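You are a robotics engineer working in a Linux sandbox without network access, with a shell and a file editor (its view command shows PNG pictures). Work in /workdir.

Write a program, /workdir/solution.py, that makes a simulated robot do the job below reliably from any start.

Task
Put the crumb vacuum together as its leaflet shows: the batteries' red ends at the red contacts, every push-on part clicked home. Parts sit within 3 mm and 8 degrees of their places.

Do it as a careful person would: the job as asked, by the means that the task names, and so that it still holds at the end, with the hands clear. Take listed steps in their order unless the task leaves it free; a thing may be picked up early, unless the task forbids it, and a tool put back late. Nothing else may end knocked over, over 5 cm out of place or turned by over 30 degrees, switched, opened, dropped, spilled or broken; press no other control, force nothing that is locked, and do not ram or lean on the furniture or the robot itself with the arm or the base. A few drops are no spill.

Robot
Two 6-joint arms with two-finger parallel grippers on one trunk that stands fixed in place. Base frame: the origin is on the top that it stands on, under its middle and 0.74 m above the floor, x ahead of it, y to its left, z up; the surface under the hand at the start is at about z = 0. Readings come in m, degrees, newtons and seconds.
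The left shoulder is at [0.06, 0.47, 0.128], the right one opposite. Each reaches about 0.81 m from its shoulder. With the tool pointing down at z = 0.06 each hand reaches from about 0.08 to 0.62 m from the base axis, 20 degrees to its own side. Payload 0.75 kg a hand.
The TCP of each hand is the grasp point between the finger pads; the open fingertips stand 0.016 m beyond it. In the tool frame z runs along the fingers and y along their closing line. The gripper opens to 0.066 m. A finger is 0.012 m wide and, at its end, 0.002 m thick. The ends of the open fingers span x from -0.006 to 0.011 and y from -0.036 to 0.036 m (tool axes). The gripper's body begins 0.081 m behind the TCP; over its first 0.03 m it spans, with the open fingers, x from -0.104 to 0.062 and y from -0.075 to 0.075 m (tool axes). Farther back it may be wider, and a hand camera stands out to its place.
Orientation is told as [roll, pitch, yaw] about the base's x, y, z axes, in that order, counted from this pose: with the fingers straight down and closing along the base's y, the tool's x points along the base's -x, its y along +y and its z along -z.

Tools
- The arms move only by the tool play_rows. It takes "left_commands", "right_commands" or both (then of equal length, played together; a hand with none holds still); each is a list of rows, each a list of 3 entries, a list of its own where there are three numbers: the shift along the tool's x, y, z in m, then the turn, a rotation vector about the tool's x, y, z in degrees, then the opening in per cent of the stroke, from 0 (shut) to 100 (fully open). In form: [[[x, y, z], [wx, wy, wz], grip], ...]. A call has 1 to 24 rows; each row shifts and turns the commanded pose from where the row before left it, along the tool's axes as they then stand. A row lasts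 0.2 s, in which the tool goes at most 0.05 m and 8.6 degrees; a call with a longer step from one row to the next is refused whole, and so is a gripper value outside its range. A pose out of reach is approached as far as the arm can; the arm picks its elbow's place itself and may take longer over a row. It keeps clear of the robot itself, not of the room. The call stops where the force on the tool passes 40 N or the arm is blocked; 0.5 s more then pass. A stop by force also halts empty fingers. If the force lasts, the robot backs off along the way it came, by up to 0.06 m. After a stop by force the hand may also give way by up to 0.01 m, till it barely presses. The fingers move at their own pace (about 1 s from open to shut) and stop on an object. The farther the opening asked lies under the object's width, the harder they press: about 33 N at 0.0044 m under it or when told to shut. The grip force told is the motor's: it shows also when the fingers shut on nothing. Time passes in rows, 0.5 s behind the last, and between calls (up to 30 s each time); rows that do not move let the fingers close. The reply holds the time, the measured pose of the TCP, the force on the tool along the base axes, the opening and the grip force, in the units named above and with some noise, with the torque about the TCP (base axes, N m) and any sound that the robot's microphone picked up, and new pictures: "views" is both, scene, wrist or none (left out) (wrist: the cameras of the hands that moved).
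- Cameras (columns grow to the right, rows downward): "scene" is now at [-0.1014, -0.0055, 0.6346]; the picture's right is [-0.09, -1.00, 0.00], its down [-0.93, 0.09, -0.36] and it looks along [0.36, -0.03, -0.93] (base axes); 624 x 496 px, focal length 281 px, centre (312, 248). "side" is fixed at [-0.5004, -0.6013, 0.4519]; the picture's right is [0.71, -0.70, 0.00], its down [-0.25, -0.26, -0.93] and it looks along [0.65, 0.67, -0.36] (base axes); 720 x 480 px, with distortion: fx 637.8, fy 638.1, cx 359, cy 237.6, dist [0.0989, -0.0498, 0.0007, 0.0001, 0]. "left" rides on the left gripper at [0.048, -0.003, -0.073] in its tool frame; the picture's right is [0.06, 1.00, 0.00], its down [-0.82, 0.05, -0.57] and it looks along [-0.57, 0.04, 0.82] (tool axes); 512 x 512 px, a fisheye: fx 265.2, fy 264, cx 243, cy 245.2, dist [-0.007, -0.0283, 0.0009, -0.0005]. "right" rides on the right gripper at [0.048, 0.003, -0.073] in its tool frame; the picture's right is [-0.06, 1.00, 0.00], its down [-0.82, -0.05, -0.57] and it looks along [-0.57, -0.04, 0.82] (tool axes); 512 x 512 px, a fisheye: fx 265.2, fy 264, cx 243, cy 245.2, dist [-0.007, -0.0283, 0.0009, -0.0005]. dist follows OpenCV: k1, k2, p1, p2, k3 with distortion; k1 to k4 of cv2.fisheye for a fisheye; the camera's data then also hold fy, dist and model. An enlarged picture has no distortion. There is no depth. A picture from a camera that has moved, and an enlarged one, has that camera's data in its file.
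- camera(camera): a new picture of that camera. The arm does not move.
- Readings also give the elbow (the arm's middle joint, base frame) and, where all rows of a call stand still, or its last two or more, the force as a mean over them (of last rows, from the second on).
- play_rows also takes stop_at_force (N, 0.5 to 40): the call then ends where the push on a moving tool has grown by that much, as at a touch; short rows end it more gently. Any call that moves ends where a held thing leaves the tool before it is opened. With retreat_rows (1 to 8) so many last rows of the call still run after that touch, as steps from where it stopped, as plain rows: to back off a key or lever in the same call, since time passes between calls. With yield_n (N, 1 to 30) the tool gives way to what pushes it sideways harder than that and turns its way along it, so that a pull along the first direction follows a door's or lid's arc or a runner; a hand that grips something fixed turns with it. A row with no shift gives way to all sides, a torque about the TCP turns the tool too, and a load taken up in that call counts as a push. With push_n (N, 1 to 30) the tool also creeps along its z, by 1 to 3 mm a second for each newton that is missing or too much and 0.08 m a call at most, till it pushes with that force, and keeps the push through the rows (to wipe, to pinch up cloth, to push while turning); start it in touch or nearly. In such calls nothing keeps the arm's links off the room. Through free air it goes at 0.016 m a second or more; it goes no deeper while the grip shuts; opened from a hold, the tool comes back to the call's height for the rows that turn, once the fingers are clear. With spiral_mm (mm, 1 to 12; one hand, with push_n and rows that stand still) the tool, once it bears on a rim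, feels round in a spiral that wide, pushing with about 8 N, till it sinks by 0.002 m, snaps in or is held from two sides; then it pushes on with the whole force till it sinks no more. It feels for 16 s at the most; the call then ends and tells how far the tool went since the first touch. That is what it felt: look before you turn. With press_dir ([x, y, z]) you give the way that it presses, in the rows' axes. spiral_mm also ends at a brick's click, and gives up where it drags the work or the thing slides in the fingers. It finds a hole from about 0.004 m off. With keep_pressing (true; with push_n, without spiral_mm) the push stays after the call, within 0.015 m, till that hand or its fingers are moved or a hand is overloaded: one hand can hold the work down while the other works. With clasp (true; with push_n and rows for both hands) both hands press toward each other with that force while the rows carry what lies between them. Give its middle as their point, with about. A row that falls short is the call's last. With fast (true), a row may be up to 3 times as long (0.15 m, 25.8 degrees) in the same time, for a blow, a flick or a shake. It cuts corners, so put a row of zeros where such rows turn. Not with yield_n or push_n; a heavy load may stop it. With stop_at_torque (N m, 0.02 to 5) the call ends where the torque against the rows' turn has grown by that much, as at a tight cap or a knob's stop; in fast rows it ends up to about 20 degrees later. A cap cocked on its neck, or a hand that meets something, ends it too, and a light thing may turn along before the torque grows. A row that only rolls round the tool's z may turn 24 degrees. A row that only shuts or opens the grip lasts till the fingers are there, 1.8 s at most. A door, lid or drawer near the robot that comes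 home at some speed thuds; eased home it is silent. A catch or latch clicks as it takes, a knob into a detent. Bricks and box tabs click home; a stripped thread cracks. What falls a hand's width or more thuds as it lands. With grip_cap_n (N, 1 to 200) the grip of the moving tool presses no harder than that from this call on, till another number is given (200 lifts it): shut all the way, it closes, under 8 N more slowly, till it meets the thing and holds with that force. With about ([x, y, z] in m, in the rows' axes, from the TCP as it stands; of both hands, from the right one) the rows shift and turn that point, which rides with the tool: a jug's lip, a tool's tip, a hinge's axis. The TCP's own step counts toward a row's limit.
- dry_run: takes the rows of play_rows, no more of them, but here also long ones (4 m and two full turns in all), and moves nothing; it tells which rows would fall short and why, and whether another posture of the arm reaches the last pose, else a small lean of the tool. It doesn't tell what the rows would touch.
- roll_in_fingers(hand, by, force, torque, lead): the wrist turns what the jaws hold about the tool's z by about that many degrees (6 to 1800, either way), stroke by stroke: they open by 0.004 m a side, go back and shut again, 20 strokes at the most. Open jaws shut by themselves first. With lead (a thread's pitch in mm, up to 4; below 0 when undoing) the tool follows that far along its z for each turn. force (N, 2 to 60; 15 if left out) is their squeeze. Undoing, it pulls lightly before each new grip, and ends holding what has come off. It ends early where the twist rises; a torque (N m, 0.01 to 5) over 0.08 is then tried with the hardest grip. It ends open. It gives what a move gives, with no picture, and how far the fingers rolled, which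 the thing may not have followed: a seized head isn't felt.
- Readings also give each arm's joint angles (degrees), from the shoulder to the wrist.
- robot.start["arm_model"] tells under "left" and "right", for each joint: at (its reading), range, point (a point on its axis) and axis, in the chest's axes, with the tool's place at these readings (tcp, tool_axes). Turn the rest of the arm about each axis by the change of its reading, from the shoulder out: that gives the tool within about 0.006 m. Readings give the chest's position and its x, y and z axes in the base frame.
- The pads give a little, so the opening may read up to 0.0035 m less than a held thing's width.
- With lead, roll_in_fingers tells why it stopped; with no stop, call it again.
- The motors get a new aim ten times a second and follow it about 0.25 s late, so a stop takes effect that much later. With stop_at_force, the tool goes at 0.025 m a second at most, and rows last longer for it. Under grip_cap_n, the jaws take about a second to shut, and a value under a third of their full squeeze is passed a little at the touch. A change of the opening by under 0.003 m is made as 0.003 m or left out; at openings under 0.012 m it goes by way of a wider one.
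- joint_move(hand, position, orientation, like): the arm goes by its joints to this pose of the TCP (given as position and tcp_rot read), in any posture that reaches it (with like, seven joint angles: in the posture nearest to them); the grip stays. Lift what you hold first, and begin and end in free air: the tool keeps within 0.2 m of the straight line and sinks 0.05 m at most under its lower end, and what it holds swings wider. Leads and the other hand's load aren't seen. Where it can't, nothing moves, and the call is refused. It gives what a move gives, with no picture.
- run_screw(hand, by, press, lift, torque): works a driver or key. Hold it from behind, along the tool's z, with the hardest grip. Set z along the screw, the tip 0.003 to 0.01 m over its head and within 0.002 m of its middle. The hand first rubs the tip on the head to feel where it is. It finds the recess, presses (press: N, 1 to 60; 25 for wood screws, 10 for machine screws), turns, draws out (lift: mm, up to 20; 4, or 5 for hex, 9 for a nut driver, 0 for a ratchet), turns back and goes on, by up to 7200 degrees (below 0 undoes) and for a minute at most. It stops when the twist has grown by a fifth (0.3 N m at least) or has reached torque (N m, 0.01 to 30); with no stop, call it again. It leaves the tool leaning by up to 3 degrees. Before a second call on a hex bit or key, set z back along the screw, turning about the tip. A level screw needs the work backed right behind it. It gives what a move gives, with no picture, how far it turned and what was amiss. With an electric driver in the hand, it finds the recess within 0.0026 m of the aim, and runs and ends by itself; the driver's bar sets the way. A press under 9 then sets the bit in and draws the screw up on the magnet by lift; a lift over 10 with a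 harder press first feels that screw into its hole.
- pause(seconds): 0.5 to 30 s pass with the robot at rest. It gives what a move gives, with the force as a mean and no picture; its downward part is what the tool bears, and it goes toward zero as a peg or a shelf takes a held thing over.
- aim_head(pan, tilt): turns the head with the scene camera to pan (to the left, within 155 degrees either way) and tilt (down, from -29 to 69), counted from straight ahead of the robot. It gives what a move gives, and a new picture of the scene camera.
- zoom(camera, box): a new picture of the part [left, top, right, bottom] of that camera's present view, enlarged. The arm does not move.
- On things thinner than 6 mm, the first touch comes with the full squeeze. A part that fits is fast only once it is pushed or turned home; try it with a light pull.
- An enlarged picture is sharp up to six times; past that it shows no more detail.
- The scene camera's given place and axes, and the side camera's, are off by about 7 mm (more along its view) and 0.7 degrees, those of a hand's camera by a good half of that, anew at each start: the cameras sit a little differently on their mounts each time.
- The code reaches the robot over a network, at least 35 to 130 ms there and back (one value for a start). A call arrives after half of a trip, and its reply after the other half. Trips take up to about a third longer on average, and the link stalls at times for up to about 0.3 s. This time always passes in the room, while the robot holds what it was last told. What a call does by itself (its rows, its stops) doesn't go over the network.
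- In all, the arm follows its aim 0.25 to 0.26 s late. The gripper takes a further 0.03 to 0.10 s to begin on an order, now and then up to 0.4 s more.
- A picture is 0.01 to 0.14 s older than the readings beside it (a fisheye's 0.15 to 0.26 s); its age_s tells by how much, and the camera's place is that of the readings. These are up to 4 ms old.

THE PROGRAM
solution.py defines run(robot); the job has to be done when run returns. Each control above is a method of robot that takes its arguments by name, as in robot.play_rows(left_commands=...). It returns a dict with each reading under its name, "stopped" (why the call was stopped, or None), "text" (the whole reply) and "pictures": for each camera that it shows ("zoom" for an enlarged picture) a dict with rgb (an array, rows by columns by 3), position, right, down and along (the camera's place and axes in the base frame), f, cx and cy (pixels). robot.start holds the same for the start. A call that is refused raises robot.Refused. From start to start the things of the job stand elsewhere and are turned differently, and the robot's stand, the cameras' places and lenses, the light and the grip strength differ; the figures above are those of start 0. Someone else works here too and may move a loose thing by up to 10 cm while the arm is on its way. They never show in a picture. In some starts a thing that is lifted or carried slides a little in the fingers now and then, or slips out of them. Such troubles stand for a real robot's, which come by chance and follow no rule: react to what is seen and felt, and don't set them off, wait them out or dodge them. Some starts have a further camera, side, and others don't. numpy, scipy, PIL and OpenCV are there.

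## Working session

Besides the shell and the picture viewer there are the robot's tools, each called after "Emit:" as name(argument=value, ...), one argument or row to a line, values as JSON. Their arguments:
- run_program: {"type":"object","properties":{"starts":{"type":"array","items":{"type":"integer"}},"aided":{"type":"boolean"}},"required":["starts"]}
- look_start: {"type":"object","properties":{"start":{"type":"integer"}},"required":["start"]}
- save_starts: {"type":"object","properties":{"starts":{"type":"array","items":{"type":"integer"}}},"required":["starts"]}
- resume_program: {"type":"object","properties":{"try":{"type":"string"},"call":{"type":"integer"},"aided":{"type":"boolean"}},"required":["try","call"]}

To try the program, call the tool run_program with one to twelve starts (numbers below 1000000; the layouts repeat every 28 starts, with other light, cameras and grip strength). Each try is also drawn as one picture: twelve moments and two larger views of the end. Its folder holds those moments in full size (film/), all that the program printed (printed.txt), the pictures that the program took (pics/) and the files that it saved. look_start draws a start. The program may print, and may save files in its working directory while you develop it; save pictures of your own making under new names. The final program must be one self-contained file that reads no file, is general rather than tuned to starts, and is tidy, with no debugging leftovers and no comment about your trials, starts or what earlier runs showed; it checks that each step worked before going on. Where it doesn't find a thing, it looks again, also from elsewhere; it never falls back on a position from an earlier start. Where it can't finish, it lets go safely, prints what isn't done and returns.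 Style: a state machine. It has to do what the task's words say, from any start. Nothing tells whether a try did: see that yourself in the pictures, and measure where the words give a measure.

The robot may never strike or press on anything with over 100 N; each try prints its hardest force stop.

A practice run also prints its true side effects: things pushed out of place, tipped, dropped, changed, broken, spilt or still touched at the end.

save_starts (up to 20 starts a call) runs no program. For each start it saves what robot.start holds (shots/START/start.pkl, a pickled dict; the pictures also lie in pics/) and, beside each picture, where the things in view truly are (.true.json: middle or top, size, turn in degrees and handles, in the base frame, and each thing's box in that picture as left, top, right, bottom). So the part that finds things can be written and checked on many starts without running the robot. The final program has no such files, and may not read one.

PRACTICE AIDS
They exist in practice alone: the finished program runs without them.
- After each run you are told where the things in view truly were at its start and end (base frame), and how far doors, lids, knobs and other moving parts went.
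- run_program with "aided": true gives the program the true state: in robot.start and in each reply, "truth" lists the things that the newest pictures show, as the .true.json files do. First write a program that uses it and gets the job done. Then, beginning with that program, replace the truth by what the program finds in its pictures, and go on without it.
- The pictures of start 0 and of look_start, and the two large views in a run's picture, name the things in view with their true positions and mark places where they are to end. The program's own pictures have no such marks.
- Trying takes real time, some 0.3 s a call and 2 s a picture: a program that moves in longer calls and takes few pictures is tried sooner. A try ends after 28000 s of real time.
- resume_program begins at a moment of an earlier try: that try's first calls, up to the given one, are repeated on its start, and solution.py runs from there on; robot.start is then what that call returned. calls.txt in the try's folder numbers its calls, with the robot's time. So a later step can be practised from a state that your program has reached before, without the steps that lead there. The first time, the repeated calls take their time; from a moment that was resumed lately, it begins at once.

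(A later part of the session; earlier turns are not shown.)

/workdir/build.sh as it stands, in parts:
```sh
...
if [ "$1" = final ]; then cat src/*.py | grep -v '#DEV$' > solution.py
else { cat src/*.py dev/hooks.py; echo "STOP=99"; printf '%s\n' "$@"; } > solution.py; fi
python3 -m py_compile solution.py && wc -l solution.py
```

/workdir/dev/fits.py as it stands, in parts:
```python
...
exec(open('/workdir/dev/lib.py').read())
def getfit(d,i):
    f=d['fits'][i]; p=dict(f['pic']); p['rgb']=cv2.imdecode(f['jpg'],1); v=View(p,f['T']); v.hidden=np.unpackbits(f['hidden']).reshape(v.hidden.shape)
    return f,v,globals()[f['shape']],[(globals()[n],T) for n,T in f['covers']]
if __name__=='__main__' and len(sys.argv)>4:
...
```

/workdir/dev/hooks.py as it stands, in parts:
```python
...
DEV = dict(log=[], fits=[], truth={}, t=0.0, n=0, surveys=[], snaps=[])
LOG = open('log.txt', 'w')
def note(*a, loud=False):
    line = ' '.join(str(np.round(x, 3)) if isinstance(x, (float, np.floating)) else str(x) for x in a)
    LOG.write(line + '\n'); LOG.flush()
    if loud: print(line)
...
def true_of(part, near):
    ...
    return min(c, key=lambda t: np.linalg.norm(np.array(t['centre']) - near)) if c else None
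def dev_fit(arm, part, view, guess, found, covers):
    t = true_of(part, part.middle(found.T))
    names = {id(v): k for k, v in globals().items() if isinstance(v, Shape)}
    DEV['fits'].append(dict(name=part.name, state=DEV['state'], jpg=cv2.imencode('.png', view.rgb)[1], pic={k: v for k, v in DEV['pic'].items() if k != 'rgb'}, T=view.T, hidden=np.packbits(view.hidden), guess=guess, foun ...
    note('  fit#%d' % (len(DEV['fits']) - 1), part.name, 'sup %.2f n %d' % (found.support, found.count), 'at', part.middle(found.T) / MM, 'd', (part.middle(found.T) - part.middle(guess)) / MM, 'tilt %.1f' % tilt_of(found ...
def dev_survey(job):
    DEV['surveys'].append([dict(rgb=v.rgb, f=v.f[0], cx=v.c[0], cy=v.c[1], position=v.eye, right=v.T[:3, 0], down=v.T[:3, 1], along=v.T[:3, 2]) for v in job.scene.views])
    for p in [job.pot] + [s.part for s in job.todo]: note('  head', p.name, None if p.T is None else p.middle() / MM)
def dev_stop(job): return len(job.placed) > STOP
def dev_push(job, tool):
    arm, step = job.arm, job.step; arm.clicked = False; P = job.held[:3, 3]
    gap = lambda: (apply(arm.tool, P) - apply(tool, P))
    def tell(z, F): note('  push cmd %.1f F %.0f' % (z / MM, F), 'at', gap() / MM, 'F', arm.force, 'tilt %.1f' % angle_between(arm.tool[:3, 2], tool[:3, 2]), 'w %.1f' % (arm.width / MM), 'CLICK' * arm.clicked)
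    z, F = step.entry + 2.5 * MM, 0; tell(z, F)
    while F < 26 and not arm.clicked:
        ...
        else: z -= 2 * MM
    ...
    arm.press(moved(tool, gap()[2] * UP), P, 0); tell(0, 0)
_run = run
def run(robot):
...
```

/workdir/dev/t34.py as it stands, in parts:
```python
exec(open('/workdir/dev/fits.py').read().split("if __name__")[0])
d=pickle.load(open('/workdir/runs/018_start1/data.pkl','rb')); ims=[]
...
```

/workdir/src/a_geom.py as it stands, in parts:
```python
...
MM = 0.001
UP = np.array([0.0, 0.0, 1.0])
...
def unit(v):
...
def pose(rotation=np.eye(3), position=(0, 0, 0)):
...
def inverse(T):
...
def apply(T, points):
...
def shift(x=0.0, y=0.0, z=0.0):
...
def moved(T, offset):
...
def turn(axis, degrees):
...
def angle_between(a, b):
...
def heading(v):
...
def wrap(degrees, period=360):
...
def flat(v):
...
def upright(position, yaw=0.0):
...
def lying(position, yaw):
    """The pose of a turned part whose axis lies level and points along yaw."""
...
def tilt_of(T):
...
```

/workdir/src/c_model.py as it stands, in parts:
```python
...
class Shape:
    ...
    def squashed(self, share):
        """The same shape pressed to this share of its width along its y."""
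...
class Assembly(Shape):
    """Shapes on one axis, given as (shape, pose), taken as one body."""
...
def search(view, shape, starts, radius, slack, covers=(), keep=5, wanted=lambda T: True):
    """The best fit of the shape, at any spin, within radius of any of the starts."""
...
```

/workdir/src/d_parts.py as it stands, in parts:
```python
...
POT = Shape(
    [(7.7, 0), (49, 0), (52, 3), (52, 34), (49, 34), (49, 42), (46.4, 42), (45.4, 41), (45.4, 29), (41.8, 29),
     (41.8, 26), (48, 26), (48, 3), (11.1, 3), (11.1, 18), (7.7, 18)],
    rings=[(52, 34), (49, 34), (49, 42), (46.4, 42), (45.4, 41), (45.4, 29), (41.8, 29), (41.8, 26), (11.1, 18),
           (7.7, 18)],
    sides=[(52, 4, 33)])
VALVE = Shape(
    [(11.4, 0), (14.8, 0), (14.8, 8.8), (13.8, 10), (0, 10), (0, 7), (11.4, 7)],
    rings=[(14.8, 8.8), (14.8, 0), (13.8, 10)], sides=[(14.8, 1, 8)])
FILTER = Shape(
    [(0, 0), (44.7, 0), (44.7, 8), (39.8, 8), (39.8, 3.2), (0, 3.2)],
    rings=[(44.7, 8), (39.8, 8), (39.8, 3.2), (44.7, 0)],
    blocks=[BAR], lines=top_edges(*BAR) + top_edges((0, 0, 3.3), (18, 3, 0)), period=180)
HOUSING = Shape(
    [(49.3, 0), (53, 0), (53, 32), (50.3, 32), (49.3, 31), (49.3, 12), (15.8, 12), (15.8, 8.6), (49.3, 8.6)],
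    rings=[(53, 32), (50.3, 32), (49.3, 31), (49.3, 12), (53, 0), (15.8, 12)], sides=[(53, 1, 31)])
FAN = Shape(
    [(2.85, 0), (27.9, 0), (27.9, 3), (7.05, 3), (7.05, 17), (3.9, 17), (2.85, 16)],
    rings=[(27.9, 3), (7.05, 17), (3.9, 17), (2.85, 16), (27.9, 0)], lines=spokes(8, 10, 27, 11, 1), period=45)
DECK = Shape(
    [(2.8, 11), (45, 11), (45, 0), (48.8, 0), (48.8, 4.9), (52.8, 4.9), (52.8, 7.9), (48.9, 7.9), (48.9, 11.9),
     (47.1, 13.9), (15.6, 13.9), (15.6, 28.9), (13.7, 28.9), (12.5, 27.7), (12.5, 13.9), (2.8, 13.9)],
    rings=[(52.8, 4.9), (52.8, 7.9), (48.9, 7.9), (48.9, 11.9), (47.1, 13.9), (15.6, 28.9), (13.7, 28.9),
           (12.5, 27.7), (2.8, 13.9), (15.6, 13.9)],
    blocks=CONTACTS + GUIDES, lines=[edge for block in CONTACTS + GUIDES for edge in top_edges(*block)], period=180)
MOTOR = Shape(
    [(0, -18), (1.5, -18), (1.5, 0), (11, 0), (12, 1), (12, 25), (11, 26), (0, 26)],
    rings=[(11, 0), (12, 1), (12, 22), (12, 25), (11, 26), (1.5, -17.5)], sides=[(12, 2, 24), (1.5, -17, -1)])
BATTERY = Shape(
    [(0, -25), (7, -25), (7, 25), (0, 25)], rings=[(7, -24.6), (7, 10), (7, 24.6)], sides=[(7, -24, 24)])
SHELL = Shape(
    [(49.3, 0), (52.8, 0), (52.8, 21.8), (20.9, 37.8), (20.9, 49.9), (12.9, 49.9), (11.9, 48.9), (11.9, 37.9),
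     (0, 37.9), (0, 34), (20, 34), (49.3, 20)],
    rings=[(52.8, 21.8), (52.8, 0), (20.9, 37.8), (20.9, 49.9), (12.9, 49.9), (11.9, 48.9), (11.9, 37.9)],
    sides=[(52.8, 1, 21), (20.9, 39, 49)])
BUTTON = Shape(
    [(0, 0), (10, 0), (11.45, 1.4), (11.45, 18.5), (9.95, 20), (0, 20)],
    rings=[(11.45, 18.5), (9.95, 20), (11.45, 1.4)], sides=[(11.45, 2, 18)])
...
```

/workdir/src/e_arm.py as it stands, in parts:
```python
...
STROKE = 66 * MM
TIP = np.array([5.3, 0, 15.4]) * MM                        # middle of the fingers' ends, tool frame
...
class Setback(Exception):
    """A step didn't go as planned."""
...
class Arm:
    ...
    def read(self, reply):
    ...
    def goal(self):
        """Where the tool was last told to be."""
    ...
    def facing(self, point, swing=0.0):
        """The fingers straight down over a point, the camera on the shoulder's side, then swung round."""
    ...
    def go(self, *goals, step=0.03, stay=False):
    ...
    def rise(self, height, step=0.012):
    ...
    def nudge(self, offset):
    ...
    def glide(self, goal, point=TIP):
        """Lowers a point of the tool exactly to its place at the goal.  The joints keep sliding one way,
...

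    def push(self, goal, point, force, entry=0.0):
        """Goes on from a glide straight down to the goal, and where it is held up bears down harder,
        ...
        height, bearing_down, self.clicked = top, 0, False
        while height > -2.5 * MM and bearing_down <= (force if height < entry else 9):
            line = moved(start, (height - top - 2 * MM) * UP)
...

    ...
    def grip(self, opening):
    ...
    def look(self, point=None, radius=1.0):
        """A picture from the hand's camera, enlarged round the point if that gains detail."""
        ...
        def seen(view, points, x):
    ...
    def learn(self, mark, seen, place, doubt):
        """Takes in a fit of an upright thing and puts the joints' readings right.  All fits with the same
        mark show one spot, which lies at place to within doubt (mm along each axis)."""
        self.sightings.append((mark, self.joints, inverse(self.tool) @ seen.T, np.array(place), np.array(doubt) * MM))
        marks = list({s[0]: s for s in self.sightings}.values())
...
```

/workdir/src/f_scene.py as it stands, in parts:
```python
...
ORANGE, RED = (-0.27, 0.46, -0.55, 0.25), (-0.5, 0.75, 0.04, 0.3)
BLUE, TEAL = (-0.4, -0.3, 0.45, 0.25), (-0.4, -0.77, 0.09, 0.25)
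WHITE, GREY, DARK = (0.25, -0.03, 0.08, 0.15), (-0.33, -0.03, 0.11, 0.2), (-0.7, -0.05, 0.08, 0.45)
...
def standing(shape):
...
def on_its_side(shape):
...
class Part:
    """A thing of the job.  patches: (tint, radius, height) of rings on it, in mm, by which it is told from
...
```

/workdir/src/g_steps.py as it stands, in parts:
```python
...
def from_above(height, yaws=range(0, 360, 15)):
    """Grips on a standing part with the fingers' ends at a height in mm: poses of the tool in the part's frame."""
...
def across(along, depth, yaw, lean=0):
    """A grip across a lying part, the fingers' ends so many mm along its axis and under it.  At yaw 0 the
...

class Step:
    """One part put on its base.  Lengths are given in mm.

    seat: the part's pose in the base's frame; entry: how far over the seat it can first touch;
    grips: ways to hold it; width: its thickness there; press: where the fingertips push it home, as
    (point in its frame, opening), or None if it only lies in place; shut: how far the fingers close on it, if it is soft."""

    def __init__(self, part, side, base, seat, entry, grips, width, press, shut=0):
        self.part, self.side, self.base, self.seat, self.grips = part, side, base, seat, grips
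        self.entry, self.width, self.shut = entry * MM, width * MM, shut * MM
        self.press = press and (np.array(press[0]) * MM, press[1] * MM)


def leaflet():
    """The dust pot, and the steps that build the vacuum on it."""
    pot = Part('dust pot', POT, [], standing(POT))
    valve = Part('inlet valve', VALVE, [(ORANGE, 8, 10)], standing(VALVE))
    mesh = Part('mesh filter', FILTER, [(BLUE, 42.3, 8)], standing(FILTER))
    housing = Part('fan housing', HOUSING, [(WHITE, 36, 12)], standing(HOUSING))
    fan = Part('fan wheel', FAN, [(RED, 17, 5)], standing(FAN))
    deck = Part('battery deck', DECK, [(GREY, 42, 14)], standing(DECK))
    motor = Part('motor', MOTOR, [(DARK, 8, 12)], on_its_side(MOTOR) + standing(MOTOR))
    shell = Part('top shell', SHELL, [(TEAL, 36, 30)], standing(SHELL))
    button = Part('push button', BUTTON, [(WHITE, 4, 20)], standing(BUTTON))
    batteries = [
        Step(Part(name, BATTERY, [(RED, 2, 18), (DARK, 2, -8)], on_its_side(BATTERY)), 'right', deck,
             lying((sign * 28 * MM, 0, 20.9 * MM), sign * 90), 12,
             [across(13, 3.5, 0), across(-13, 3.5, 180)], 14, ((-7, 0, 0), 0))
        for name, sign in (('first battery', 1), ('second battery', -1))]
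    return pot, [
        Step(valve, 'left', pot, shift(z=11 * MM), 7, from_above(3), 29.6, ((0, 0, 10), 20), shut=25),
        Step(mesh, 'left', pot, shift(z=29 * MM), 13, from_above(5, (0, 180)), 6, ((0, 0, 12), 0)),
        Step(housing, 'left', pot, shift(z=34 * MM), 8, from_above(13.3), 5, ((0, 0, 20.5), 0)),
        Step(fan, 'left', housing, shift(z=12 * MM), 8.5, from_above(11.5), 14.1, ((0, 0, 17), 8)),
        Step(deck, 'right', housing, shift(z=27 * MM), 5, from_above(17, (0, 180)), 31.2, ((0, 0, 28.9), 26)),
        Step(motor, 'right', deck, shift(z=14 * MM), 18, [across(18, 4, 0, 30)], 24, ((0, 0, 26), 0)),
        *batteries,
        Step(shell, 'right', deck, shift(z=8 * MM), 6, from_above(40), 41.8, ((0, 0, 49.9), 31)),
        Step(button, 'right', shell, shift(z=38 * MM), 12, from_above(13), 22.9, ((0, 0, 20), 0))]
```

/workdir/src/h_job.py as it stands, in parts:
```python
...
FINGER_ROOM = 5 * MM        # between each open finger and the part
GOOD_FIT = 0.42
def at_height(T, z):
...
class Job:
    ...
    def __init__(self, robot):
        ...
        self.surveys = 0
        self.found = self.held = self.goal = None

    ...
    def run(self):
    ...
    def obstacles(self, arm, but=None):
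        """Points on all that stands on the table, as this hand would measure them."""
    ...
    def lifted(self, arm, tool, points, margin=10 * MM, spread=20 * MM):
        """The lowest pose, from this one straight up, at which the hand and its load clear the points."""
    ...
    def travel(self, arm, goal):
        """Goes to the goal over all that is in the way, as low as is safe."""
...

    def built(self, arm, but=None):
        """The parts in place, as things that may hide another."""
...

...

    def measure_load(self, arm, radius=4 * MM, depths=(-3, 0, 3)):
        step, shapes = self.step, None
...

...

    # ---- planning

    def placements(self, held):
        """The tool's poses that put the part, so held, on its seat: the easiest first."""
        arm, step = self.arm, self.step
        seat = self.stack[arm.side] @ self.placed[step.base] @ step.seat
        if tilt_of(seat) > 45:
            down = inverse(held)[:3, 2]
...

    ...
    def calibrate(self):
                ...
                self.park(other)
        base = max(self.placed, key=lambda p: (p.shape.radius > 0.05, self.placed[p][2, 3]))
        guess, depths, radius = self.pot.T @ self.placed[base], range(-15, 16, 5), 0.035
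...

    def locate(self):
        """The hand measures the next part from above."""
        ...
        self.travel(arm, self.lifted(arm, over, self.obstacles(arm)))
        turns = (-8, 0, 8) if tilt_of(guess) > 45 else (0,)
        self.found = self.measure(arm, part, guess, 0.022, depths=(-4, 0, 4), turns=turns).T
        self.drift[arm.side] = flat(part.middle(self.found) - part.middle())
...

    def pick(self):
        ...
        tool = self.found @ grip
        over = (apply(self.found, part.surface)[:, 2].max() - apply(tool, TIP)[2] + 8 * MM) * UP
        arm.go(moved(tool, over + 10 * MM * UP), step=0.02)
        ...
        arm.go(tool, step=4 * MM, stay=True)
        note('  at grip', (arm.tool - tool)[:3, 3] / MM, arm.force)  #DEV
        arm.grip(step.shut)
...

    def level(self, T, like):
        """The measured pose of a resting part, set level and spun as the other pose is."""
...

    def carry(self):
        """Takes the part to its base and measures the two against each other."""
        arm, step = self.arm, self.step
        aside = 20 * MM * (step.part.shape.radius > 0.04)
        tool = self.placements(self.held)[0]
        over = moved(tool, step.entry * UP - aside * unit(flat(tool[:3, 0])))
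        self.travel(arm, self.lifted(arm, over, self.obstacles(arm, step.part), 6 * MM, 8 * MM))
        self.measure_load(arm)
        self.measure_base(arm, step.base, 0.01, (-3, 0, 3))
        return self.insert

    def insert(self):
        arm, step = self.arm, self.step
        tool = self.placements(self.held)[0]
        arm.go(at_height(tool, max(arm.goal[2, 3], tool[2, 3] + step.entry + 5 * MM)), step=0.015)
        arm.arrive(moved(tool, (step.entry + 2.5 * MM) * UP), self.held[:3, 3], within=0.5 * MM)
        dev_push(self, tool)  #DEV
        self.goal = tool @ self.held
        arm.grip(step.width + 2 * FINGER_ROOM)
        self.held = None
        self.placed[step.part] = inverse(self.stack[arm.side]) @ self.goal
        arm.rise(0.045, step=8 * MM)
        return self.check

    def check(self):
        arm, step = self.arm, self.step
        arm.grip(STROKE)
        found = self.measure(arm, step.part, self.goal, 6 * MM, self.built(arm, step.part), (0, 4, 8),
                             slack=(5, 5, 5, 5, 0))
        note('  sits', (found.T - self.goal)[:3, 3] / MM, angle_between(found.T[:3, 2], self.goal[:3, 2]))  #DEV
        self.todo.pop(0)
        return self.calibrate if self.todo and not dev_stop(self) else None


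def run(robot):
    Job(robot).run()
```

View /workdir/v/a.png

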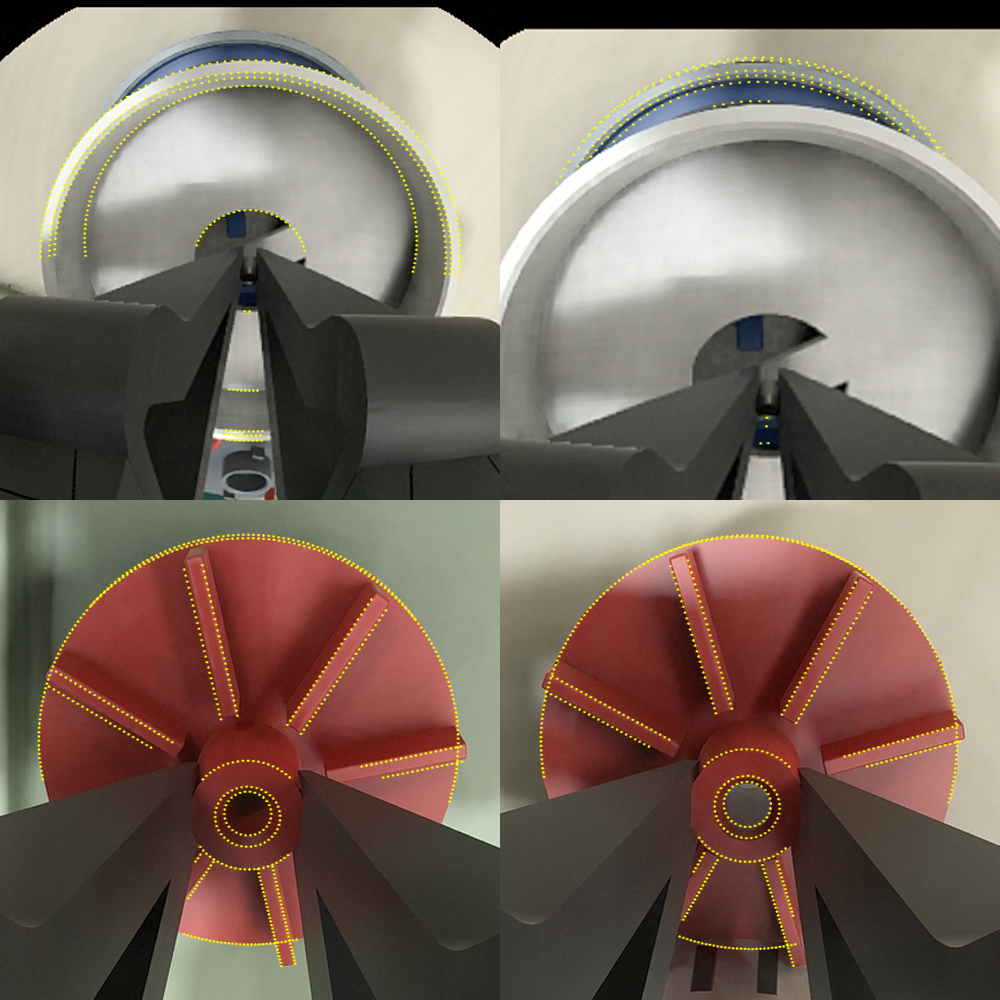

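```bash
cd /workdir && python3 - <<'EOF'
p='src/e_arm.py'; s=open(p).read()
s=s.replace("(force if height < entry else 9)","(force if height < entry else min(force, 9))")
s=s.replace("def push(self, goal, point, force, entry=0.0):","def push(self, goal, point, force, entry=1.0, beyond=2.5 * MM):")
s=s.replace("while height > -2.5 * MM and","while height > -beyond and")
open(p,'w').write(s)

p='src/g_steps.py'; s=open(p).read()
a=s.index("class Step:")
s=s[:a]+'''class Step:
    """One part put on its base.  Lengths are given in mm.

    seat: the part's pose in the base's frame; entry: how far over the seat it can first touch;
    grips: ways to hold it; width: its thickness there; shut: how far the fingers close, if it is soft;
    force: how hard it may be pushed while so held; short: how far over its seat it is let go;
    press: where the fingertips push it home, as (height over its origin, opening)."""

    def __init__(self, part, side, base, seat, entry, grips, width, press, shut=0, force=26, short=0):
        self.part, self.side, self.base, self.seat, self.grips = part, side, base, seat, grips
        self.entry, self.width, self.shut, self.short = entry * MM, width * MM, shut * MM, short * MM
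        self.press, self.force = np.array(press) * MM, force


def leaflet():
    """The dust pot, and the steps that build the vacuum on it."""
    pot = Part('dust pot', POT, [], standing(POT))
    valve = Part('inlet valve', VALVE, [(ORANGE, 8, 10)], standing(VALVE))
    mesh = Part('mesh filter', FILTER, [(BLUE, 42.3, 8)], standing(FILTER))
    housing = Part('fan housing', HOUSING, [(WHITE, 36, 12)], standing(HOUSING))
    fan = Part('fan wheel', FAN, [(RED, 17, 5)], standing(FAN))
    deck = Part('battery deck', DECK, [(GREY, 42, 14)], standing(DECK))
    motor = Part('motor', MOTOR, [(DARK, 8, 12)], on_its_side(MOTOR) + standing(MOTOR))
    shell = Part('top shell', SHELL, [(TEAL, 36, 30)], standing(SHELL))
    button = Part('push button', BUTTON, [(WHITE, 4, 20)], standing(BUTTON))
    batteries = [
        Step(Part(name, BATTERY, [(RED, 2, 18), (DARK, 2, -8)], on_its_side(BATTERY)), 'right', deck,
             lying((sign * 28 * MM, 0, 20.9 * MM), sign * 90), 12,
             [across(16, 3, 0), across(-16, 3, 180)], 14, (7, 0), force=3)
        for name, sign in (('first battery', 1), ('second battery', -1))]
    return pot, [
        Step(valve, 'left', pot, shift(z=12 * MM), 6, from_above(3), 29.6, (10, 14), shut=25, force=9),
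        Step(mesh, 'left', pot, shift(z=29 * MM), 13, from_above(5, (0, 180)), 6, (12, 0)),
        Step(housing, 'left', pot, shift(z=34 * MM), 8, from_above(13.3), 5, (12, 44)),
        Step(fan, 'left', housing, shift(z=12 * MM), 8.5, from_above(11.5), 14.1, (17, 8)),
        Step(deck, 'right', housing, shift(z=27 * MM), 5, from_above(17, (0, 180)), 31.2, (13.9, 40)),
        Step(motor, 'right', deck, shift(z=14 * MM), 18, [across(18, 4, 0, 30)], 24, (26, 0), force=3, short=5),
        *batteries,
        Step(shell, 'right', deck, shift(z=8 * MM), 6, from_above(40), 41.8, (49.9, 31)),
        Step(button, 'right', shell, shift(z=38 * MM), 12, from_above(13), 22.9, (20, 0))]


'''
open(p,'w').write(s)

p='src/h_job.py'; s=open(p).read()
s=s.replace("self.found = self.held = self.goal = None","self.found = self.held = None\n        self.home = False")
a=s.index("    def built(self"); b=s.index("    def measure_load(")
s=s[:a]+'''    def built(self):
        """The parts in place that can show, as one shape in the pot's frame."""
        wide = [part for part in self.placed if part.shape.radius > 0.05]
        parts = wide[:-1] + list(self.placed)[list(self.placed).index(wide[-1]):]
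        return Assembly([(part.shape if part.shape is DECK and part is wide[-1] else part.shape.turned,
                          self.placed[part]) for part in parts])

    def seat(self):
        return self.stack[self.arm.side] @ self.placed[self.step.base] @ self.step.seat

    def measure(self, arm, shape, guess, radius, covers=(), depths=(0,), turns=(0,), slack=(10, 10, 3, 3, 0),
                variants=None):
        """Fits the shape within radius of the guess in a new picture; its height may be off by any of the
        depths (mm) and its heading by any of the turns."""
        middle = apply(guess, shape.middle)
        view = arm.look(middle, shape.size + radius)
        starts = [upright(middle + depth * MM * UP, angle) @ shift(*-middle) @ guess
                  for depth in depths for angle in turns]
        found = max((search(view, variant, starts, radius, slack, covers) for variant in variants or [shape]),
                    key=lambda f: f.support)
        dev_fit(arm, shape, view, guess, found, covers)  #DEV
        if found.support < GOOD_FIT:
            raise Setback('a part is not where it was expected')
        return found

'''+s[b:]
a=s.index("    def measure_load("); b=s.index("    # ---- planning")
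s=s[:a]+'''    def measure_load(self, arm, radius=4 * MM, depths=(0, -3, 3)):
        step, variants = self.step, None
        if step.shut:
            shares = np.minimum(arm.width / step.width + np.arange(-0.01, 0.045, 0.01), 1)
            variants = [step.part.shape.squashed(share) for share in np.unique(shares)]
            self.held = self.held @ upright((0, 0, 0), heading(inverse(self.held)[:, 0]))
        found = self.measure(arm, step.part.shape, arm.tool @ self.held, radius, depths=depths,
                             slack=(3, 3, 3, 4, 0), variants=variants)
        self.held = inverse(arm.tool) @ found.T

    def measure_stack(self, arm, radius, covers=(), slack=(10, 10, 1.5, 0.7, 0)):
        shape, guess = self.built(), self.stack[arm.side]
        T = self.measure(arm, shape, guess, radius, covers, slack=slack).T
        yaw = heading(guess[:, 0]) + wrap(heading(T[:, 0]) - heading(guess[:, 0]), 180) * bool(shape.period)
        self.stack[arm.side] = upright(apply(T, shape.middle) - shape.middle, yaw)

'''+s[b:]
s=s.replace("""        seat = self.stack[arm.side] @ self.placed[step.base] @ step.seat
        if tilt""","""        seat = self.seat()
        if tilt""")
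a=s.index("        base = max(self.placed, key"); b=s.index("    def locate(")
s=s[:a]+'''        shape, guess, depths, radius = self.built(), self.pot.T, (0, -5, 5, -10, 10, -15, 15), 0.035
        arm.grip(STROKE)
        for swing, lean in ((0, 0), (-55, 0), (50, 0), (0, -20)):
            R = arm.facing(guess[:3, 3], swing) @ turn([0, 1, 0], lean)
            self.travel(arm, pose(R, apply(guess, shape.top * UP) - R @ (0.015, 0, 0.06)))
            found = self.measure(arm, shape, guess, radius, depths=depths, slack=(10, 10, 10, 4, 0))
            top = arm.learn(self.surveys, found.T @ shift(z=shape.top), apply(self.pot.T, shape.top * UP), (8, 8, 0.3))
            guess, depths, radius = upright(top[:3, 3] - shape.top * UP), (0, -4, 4), 0.012
        self.stack[arm.side] = guess
        self.drift[arm.side] = flat((guess - self.pot.T)[:3, 3])
        return self.locate

'''+s[b:]
s=s.replace("self.measure(arm, part, guess, 0.022, depths=(-4, 0, 4), turns=turns).T","self.measure(arm, part.shape, guess, 0.022, depths=(0, -4, 4), turns=turns).T")
s=s.replace("turns = (-8, 0, 8)","turns = (0, -8, 8)")
a=s.index("        over = (apply(self.found, part.surface)"); b=s.index("        note('  at grip'")
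s=s[:a]+'''        over = (apply(self.found, part.surface)[:, 2].max() - apply(tool, TIP)[2] + 14 * MM) * UP
        arm.go(moved(tool, over), step=0.02, stay=True)
        self.found = self.measure(arm, part.shape, self.found, 4 * MM).T
        tool = self.level(self.found, tool @ inverse(grip)) @ grip
        arm.grip(step.width + 2 * FINGER_ROOM)
        arm.glide(tool)
        arm.nudge(3 * MM * UP)
'''+s[b:]
a=s.index("    def carry(self)"); b=s.index("def run(robot)")
s=s[:a]+'''    def carry(self):
        """Takes the part to its base and measures the two against each other."""
        arm, step = self.arm, self.step
        wide = step.part.shape.radius > 0.04
        tool = self.placements(self.held)[0]
        over = moved(tool, (step.entry + 16 * MM) * UP - 20 * MM * wide * unit(flat(tool[:3, 0])))
        self.travel(arm, self.lifted(arm, over, self.obstacles(arm, step.part), 6 * MM, 0))
        self.measure_load(arm)
        covers = [(step.part.shape, arm.tool @ self.held)]
        self.measure_stack(arm, 1 * MM if wide else 5 * MM, covers, (1, 1, 0.3, 0.3, 0) if wide else (3, 3, 1.5, 0.7, 0))
        return self.insert

    def insert(self):
        arm, step = self.arm, self.step
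        tool, point = self.placements(self.held)[0], self.held[:3, 3]
        arm.go(at_height(tool, arm.goal[2, 3]), step=0.008, stay=True)
        arm.glide(moved(tool, (step.entry + 2 * MM) * UP), point)
        left = arm.push(moved(tool, step.short * UP), point, step.force, step.entry - step.short - 3 * MM,
                        0 if step.short else 1.5 * MM)
        note('  left', left / MM, arm.clicked)  #DEV
        self.found, self.home = arm.tool @ self.held, arm.clicked
        arm.grip(step.width + (4 * MM if step.part.shape is BATTERY else 2 * FINGER_ROOM))
        self.held = None
        arm.go(arm.goal @ shift(z=-0.03), step=6 * MM)
        return self.check

    def over_seat(self, height, opening):
        """The fingers straight down with their ends at a height over the seat, turned as they press the part."""
        arm, seat = self.arm, self.seat()
        R = arm.facing(seat[:3, 3])
        if self.step.base.shape is DECK and tilt_of(seat) > 45 or self.step.part.shape is DECK:
            along = heading(self.found[:, 2] if tilt_of(seat) > 45 else self.found[:, 0])
            R = turn(UP, wrap(along - heading(R[:, 0]), 180)) @ R
        return pose(R, seat[:3, 3] + height * UP) @ shift(*-TIP)

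    def check(self):
        arm, step, part = self.arm, self.step, self.step.part
        seat = self.seat()
        top = apply(self.found, part.surface)[:, 2].max()
        arm.go(at_height(arm.goal, max(arm.goal[2, 3], top + 0.04)), step=0.015)
        arm.opening = STROKE
        self.travel(arm, moved(self.over_seat(top - seat[2, 3] + 0.04, STROKE), (0, 0, 0)))
        covers = [(self.built(), self.stack[arm.side])]
        self.found = self.measure(arm, part.shape, self.level(self.found, self.found), 5 * MM, covers, (0, -3, 3),
                                  slack=(5, 5, 5, 5, 0)).T
        note('  sits', (self.found - seat)[:3, 3] / MM, angle_between(self.found[:3, 2], seat[:3, 2]))  #DEV
        if not self.home:
            return self.press
        spin = heading(self.found[:, 0]) - heading(seat[:, 0]) if part.shape is DECK else 0
        self.placed[part] = self.placed[step.base] @ step.seat @ upright((0, 0, 0), spin)
        self.measure_stack(arm, 4 * MM)
        self.todo.pop(0)
        return self.calibrate if self.todo and not dev_stop(self) else None

    def press(self):
        arm, (height, opening) = self.arm, self.step.press
        tool = moved(self.over_seat(height, opening), flat((self.found - self.seat())[:3, 3]))
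        proud = max((self.found - self.seat())[2, 3], 0)
        arm.opening = opening
        arm.go(moved(tool, (proud + 18 * MM) * UP), step=0.01, stay=True)
        arm.grip(opening)
        arm.glide(moved(tool, (proud + 2.5 * MM) * UP))
        left = arm.push(tool, TIP, 26, beyond=4 * MM)
        note('  left', left / MM, arm.clicked)  #DEV
        self.home, self.found = True, moved(self.found, -proud * UP)
        arm.rise(0.02, step=6 * MM)
        return self.check


'''+s[b:]
s=s.replace("arm.learn(self.surveys, found.T","arm.learn(self.surveys, found.T")
open(p,'w').write(s)
p='src/e_arm.py'; s=open(p).read()
s=s.replace("inverse(self.tool) @ seen.T,","inverse(self.tool) @ seen,").replace("Takes in a fit of an upright thing","Takes in the seen pose of an upright thing").replace("All fits with the same","All poses with the same")
open(p,'w').write(s)

p='dev/hooks.py'; s=open(p).read()
a=s.index("def dev_fit("); b=s.index("def dev_survey(")
s=s[:a]+'''def dev_shape(shape):
    if isinstance(shape, Assembly): return [(dev_shape(s), T) for s, T in shape.members]
    for k, v in globals().items():
        if isinstance(v, Shape) and v is shape: return k
        if isinstance(v, Shape) and v.turned is shape: return k + '.turned'
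def dev_fit(arm, shape, view, guess, found, covers):
    part = DEV['job'].pot if isinstance(shape, Assembly) else next(p for p in DEV['parts'].values() if p.shape is shape)
    t = true_of(part, part.middle(found.T))
    DEV['fits'].append(dict(name=part.name, state=DEV['state'], jpg=cv2.imencode('.png', view.rgb)[1], pic={k: v for k, v in DEV['pic'].items() if k != 'rgb'}, T=view.T, hidden=np.packbits(view.hidden), guess=guess, found=found.T, support=found.support, shape=dev_shape(shape), covers=[(dev_shape(s), T) for s, T in covers], tool=arm.tool, truth=t))
    note('  fit#%d' % (len(DEV['fits']) - 1), part.name, 'sup %.2f n %d' % (found.support, found.count), 'at', (part.middle(found.T) / MM).round(1), 'd', ((part.middle(found.T) - part.middle(guess)) / MM).round(1), 'tilt %.1f' % tilt_of(found.T), *(('true', np.array(t['centre']) / MM, t['tilt']) if t else ()))
'''+s[b:]
a=s.index("def dev_push("); b=s.index("_run = run")
s=s[:a]+'''TRACE = []
def dev_flush():
    if TRACE: line = ' '.join(TRACE); TRACE.clear(); note('   ', line)
def dev_glide(arm, miss, behind, round_):
    TRACE.append('%s%.1f(%.1f,%.1f|%.0f)' % ('' if TRACE else 'glide ', -miss[2] / MM, -miss @ round_ / MM, -miss @ np.cross(round_, UP) / MM, behind / MM))
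def dev_push(arm, goal, point, F):
    e = (apply(arm.tool, point) - apply(goal, point)) / MM
    if TRACE and TRACE[0].startswith('glide'): dev_flush()
    TRACE.append('%sF%d:%.1f(%.1f,%.1f|%.0fN)%s' % ('' if TRACE else 'push ', F, e[2], e[0], e[1], arm.force[2], '!' * arm.clicked))
'''+s[b:]
s=s.replace("def note(*a, loud=False):\n","def note(*a, loud=False):\n    dev_flush()\n")
open(p,'w').write(s)
p='dev/fits.py'; s=open(p).read()
s=s.replace("return f,v,globals()[f['shape']],[(globals()[n],T) for n,T in f['covers']]","return f,v,getshape(f['shape']),[(getshape(n),T) for n,T in f['covers']]")
s=s.replace("def getfit","def getshape(n): return eval(n) if isinstance(n,str) else Assembly([(getshape(s),T) for s,T in n])\ndef getfit")
open(p,'w').write(s)
EOF
grep -n "== \[" runs/014_start1/log.txt | head; python3 resume.py 014 2 "STOP=4"
```

```text
1:== [0] prepare inlet valve t=0 call=0 cpu=1
2:== [1] survey inlet valve t=15 call=12 cpu=1
45:== [2] calibrate inlet valve t=15 call=15 cpu=20
50:== [3] locate inlet valve t=54 call=28 cpu=23
52:== [4] pick inlet valve t=59 call=32 cpu=23
1473 solution.py
try 014_start1 call 15 calibrate t 15.1
```

Emit:
resume_program(
  try="014_start1",
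  call=15,
  aided=true,
)

```text
start 1: the program ran to its end; ended at 343 s after 338 calls; force stops 0; side effects: none; picture: runs/022_start1/film.png
truly, at the start (base frame, m): dust pot middle [0.191, -0.01, 0.021], turned 162.0 degrees; mesh filter middle [0.223, 0.183, 0.01], turned -92.0 degrees; fan wheel middle [0.071, 0.31, 0.013], turned -70.0 degrees; small motor middle [0.077, -0.274, 0.016], turned -128.0 degrees; red-tipped battery middle [0.111, -0.14, 0.011], turned -94.0 degrees; red-tipped battery middle [0.108, -0.19, 0.011], turned -94.0 degrees; inlet valve middle [0.093, 0.185, 0.009], turned -92.0 degrees; fan housing middle [0.246, 0.317, 0.02], turned -106.0 degrees; battery deck middle [0.244, -0.176, 0.019], turned -94.0 degrees; top shell middle [0.236, -0.3, 0.029], turned -94.0 degrees; push button middle [-0.001, -0.24, 0.01], turned 156.0 degrees; crumb vacuum leaflet middle [0.483, 0.022, 0.133], turned -101.0 degrees; green parts tray middle [0.18, -0.234, 0.011], turned -94.0 degrees; green parts tray middle [0.165, 0.248, 0.007], turned -92.0 degrees; yellow cloth middle [0.319, -0.551, 0.019], its own corners [[0.415, -0.625, 0.001], [0.371, -0.531, 0.001], [0.205, -0.461, 0.001], [0.344, -0.548, 0.047]], 27% lying open
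truly, at the end (base frame, m): dust pot middle [0.192, -0.013, 0.021], turned 162.0 degrees; mesh filter middle [0.192, -0.014, 0.035], turned -71.0 degrees; fan wheel middle [0.192, -0.012, 0.055], turned -55.0 degrees; small motor middle [0.077, -0.274, 0.016], turned -128.0 degrees; red-tipped battery middle [0.111, -0.14, 0.011], turned -94.0 degrees; red-tipped battery middle [0.108, -0.19, 0.011], turned -94.0 degrees; inlet valve middle [0.192, -0.013, 0.017], turned -72.0 degrees; fan housing middle [0.192, -0.013, 0.05], turned -136.0 degrees; battery deck middle [0.244, -0.176, 0.019], turned -94.0 degrees; top shell middle [0.236, -0.3, 0.029], turned -94.0 degrees; push button middle [-0.001, -0.24, 0.01], turned 156.0 degrees; green parts tray middle [0.18, -0.234, 0.011], turned -94.0 degrees; yellow cloth middle [0.319, -0.551, 0.019], its own corners [[0.415, -0.625, 0.001], [0.371, -0.531, 0.001], [0.205, -0.461, 0.001], [0.344, -0.548, 0.047]], 27% lying open; crumb vacuum leaflet middle [0.483, 0.022, 0.133], turned -101.0 degrees; green parts tray middle [0.165, 0.248, 0.007], turned -92.0 degrees
```

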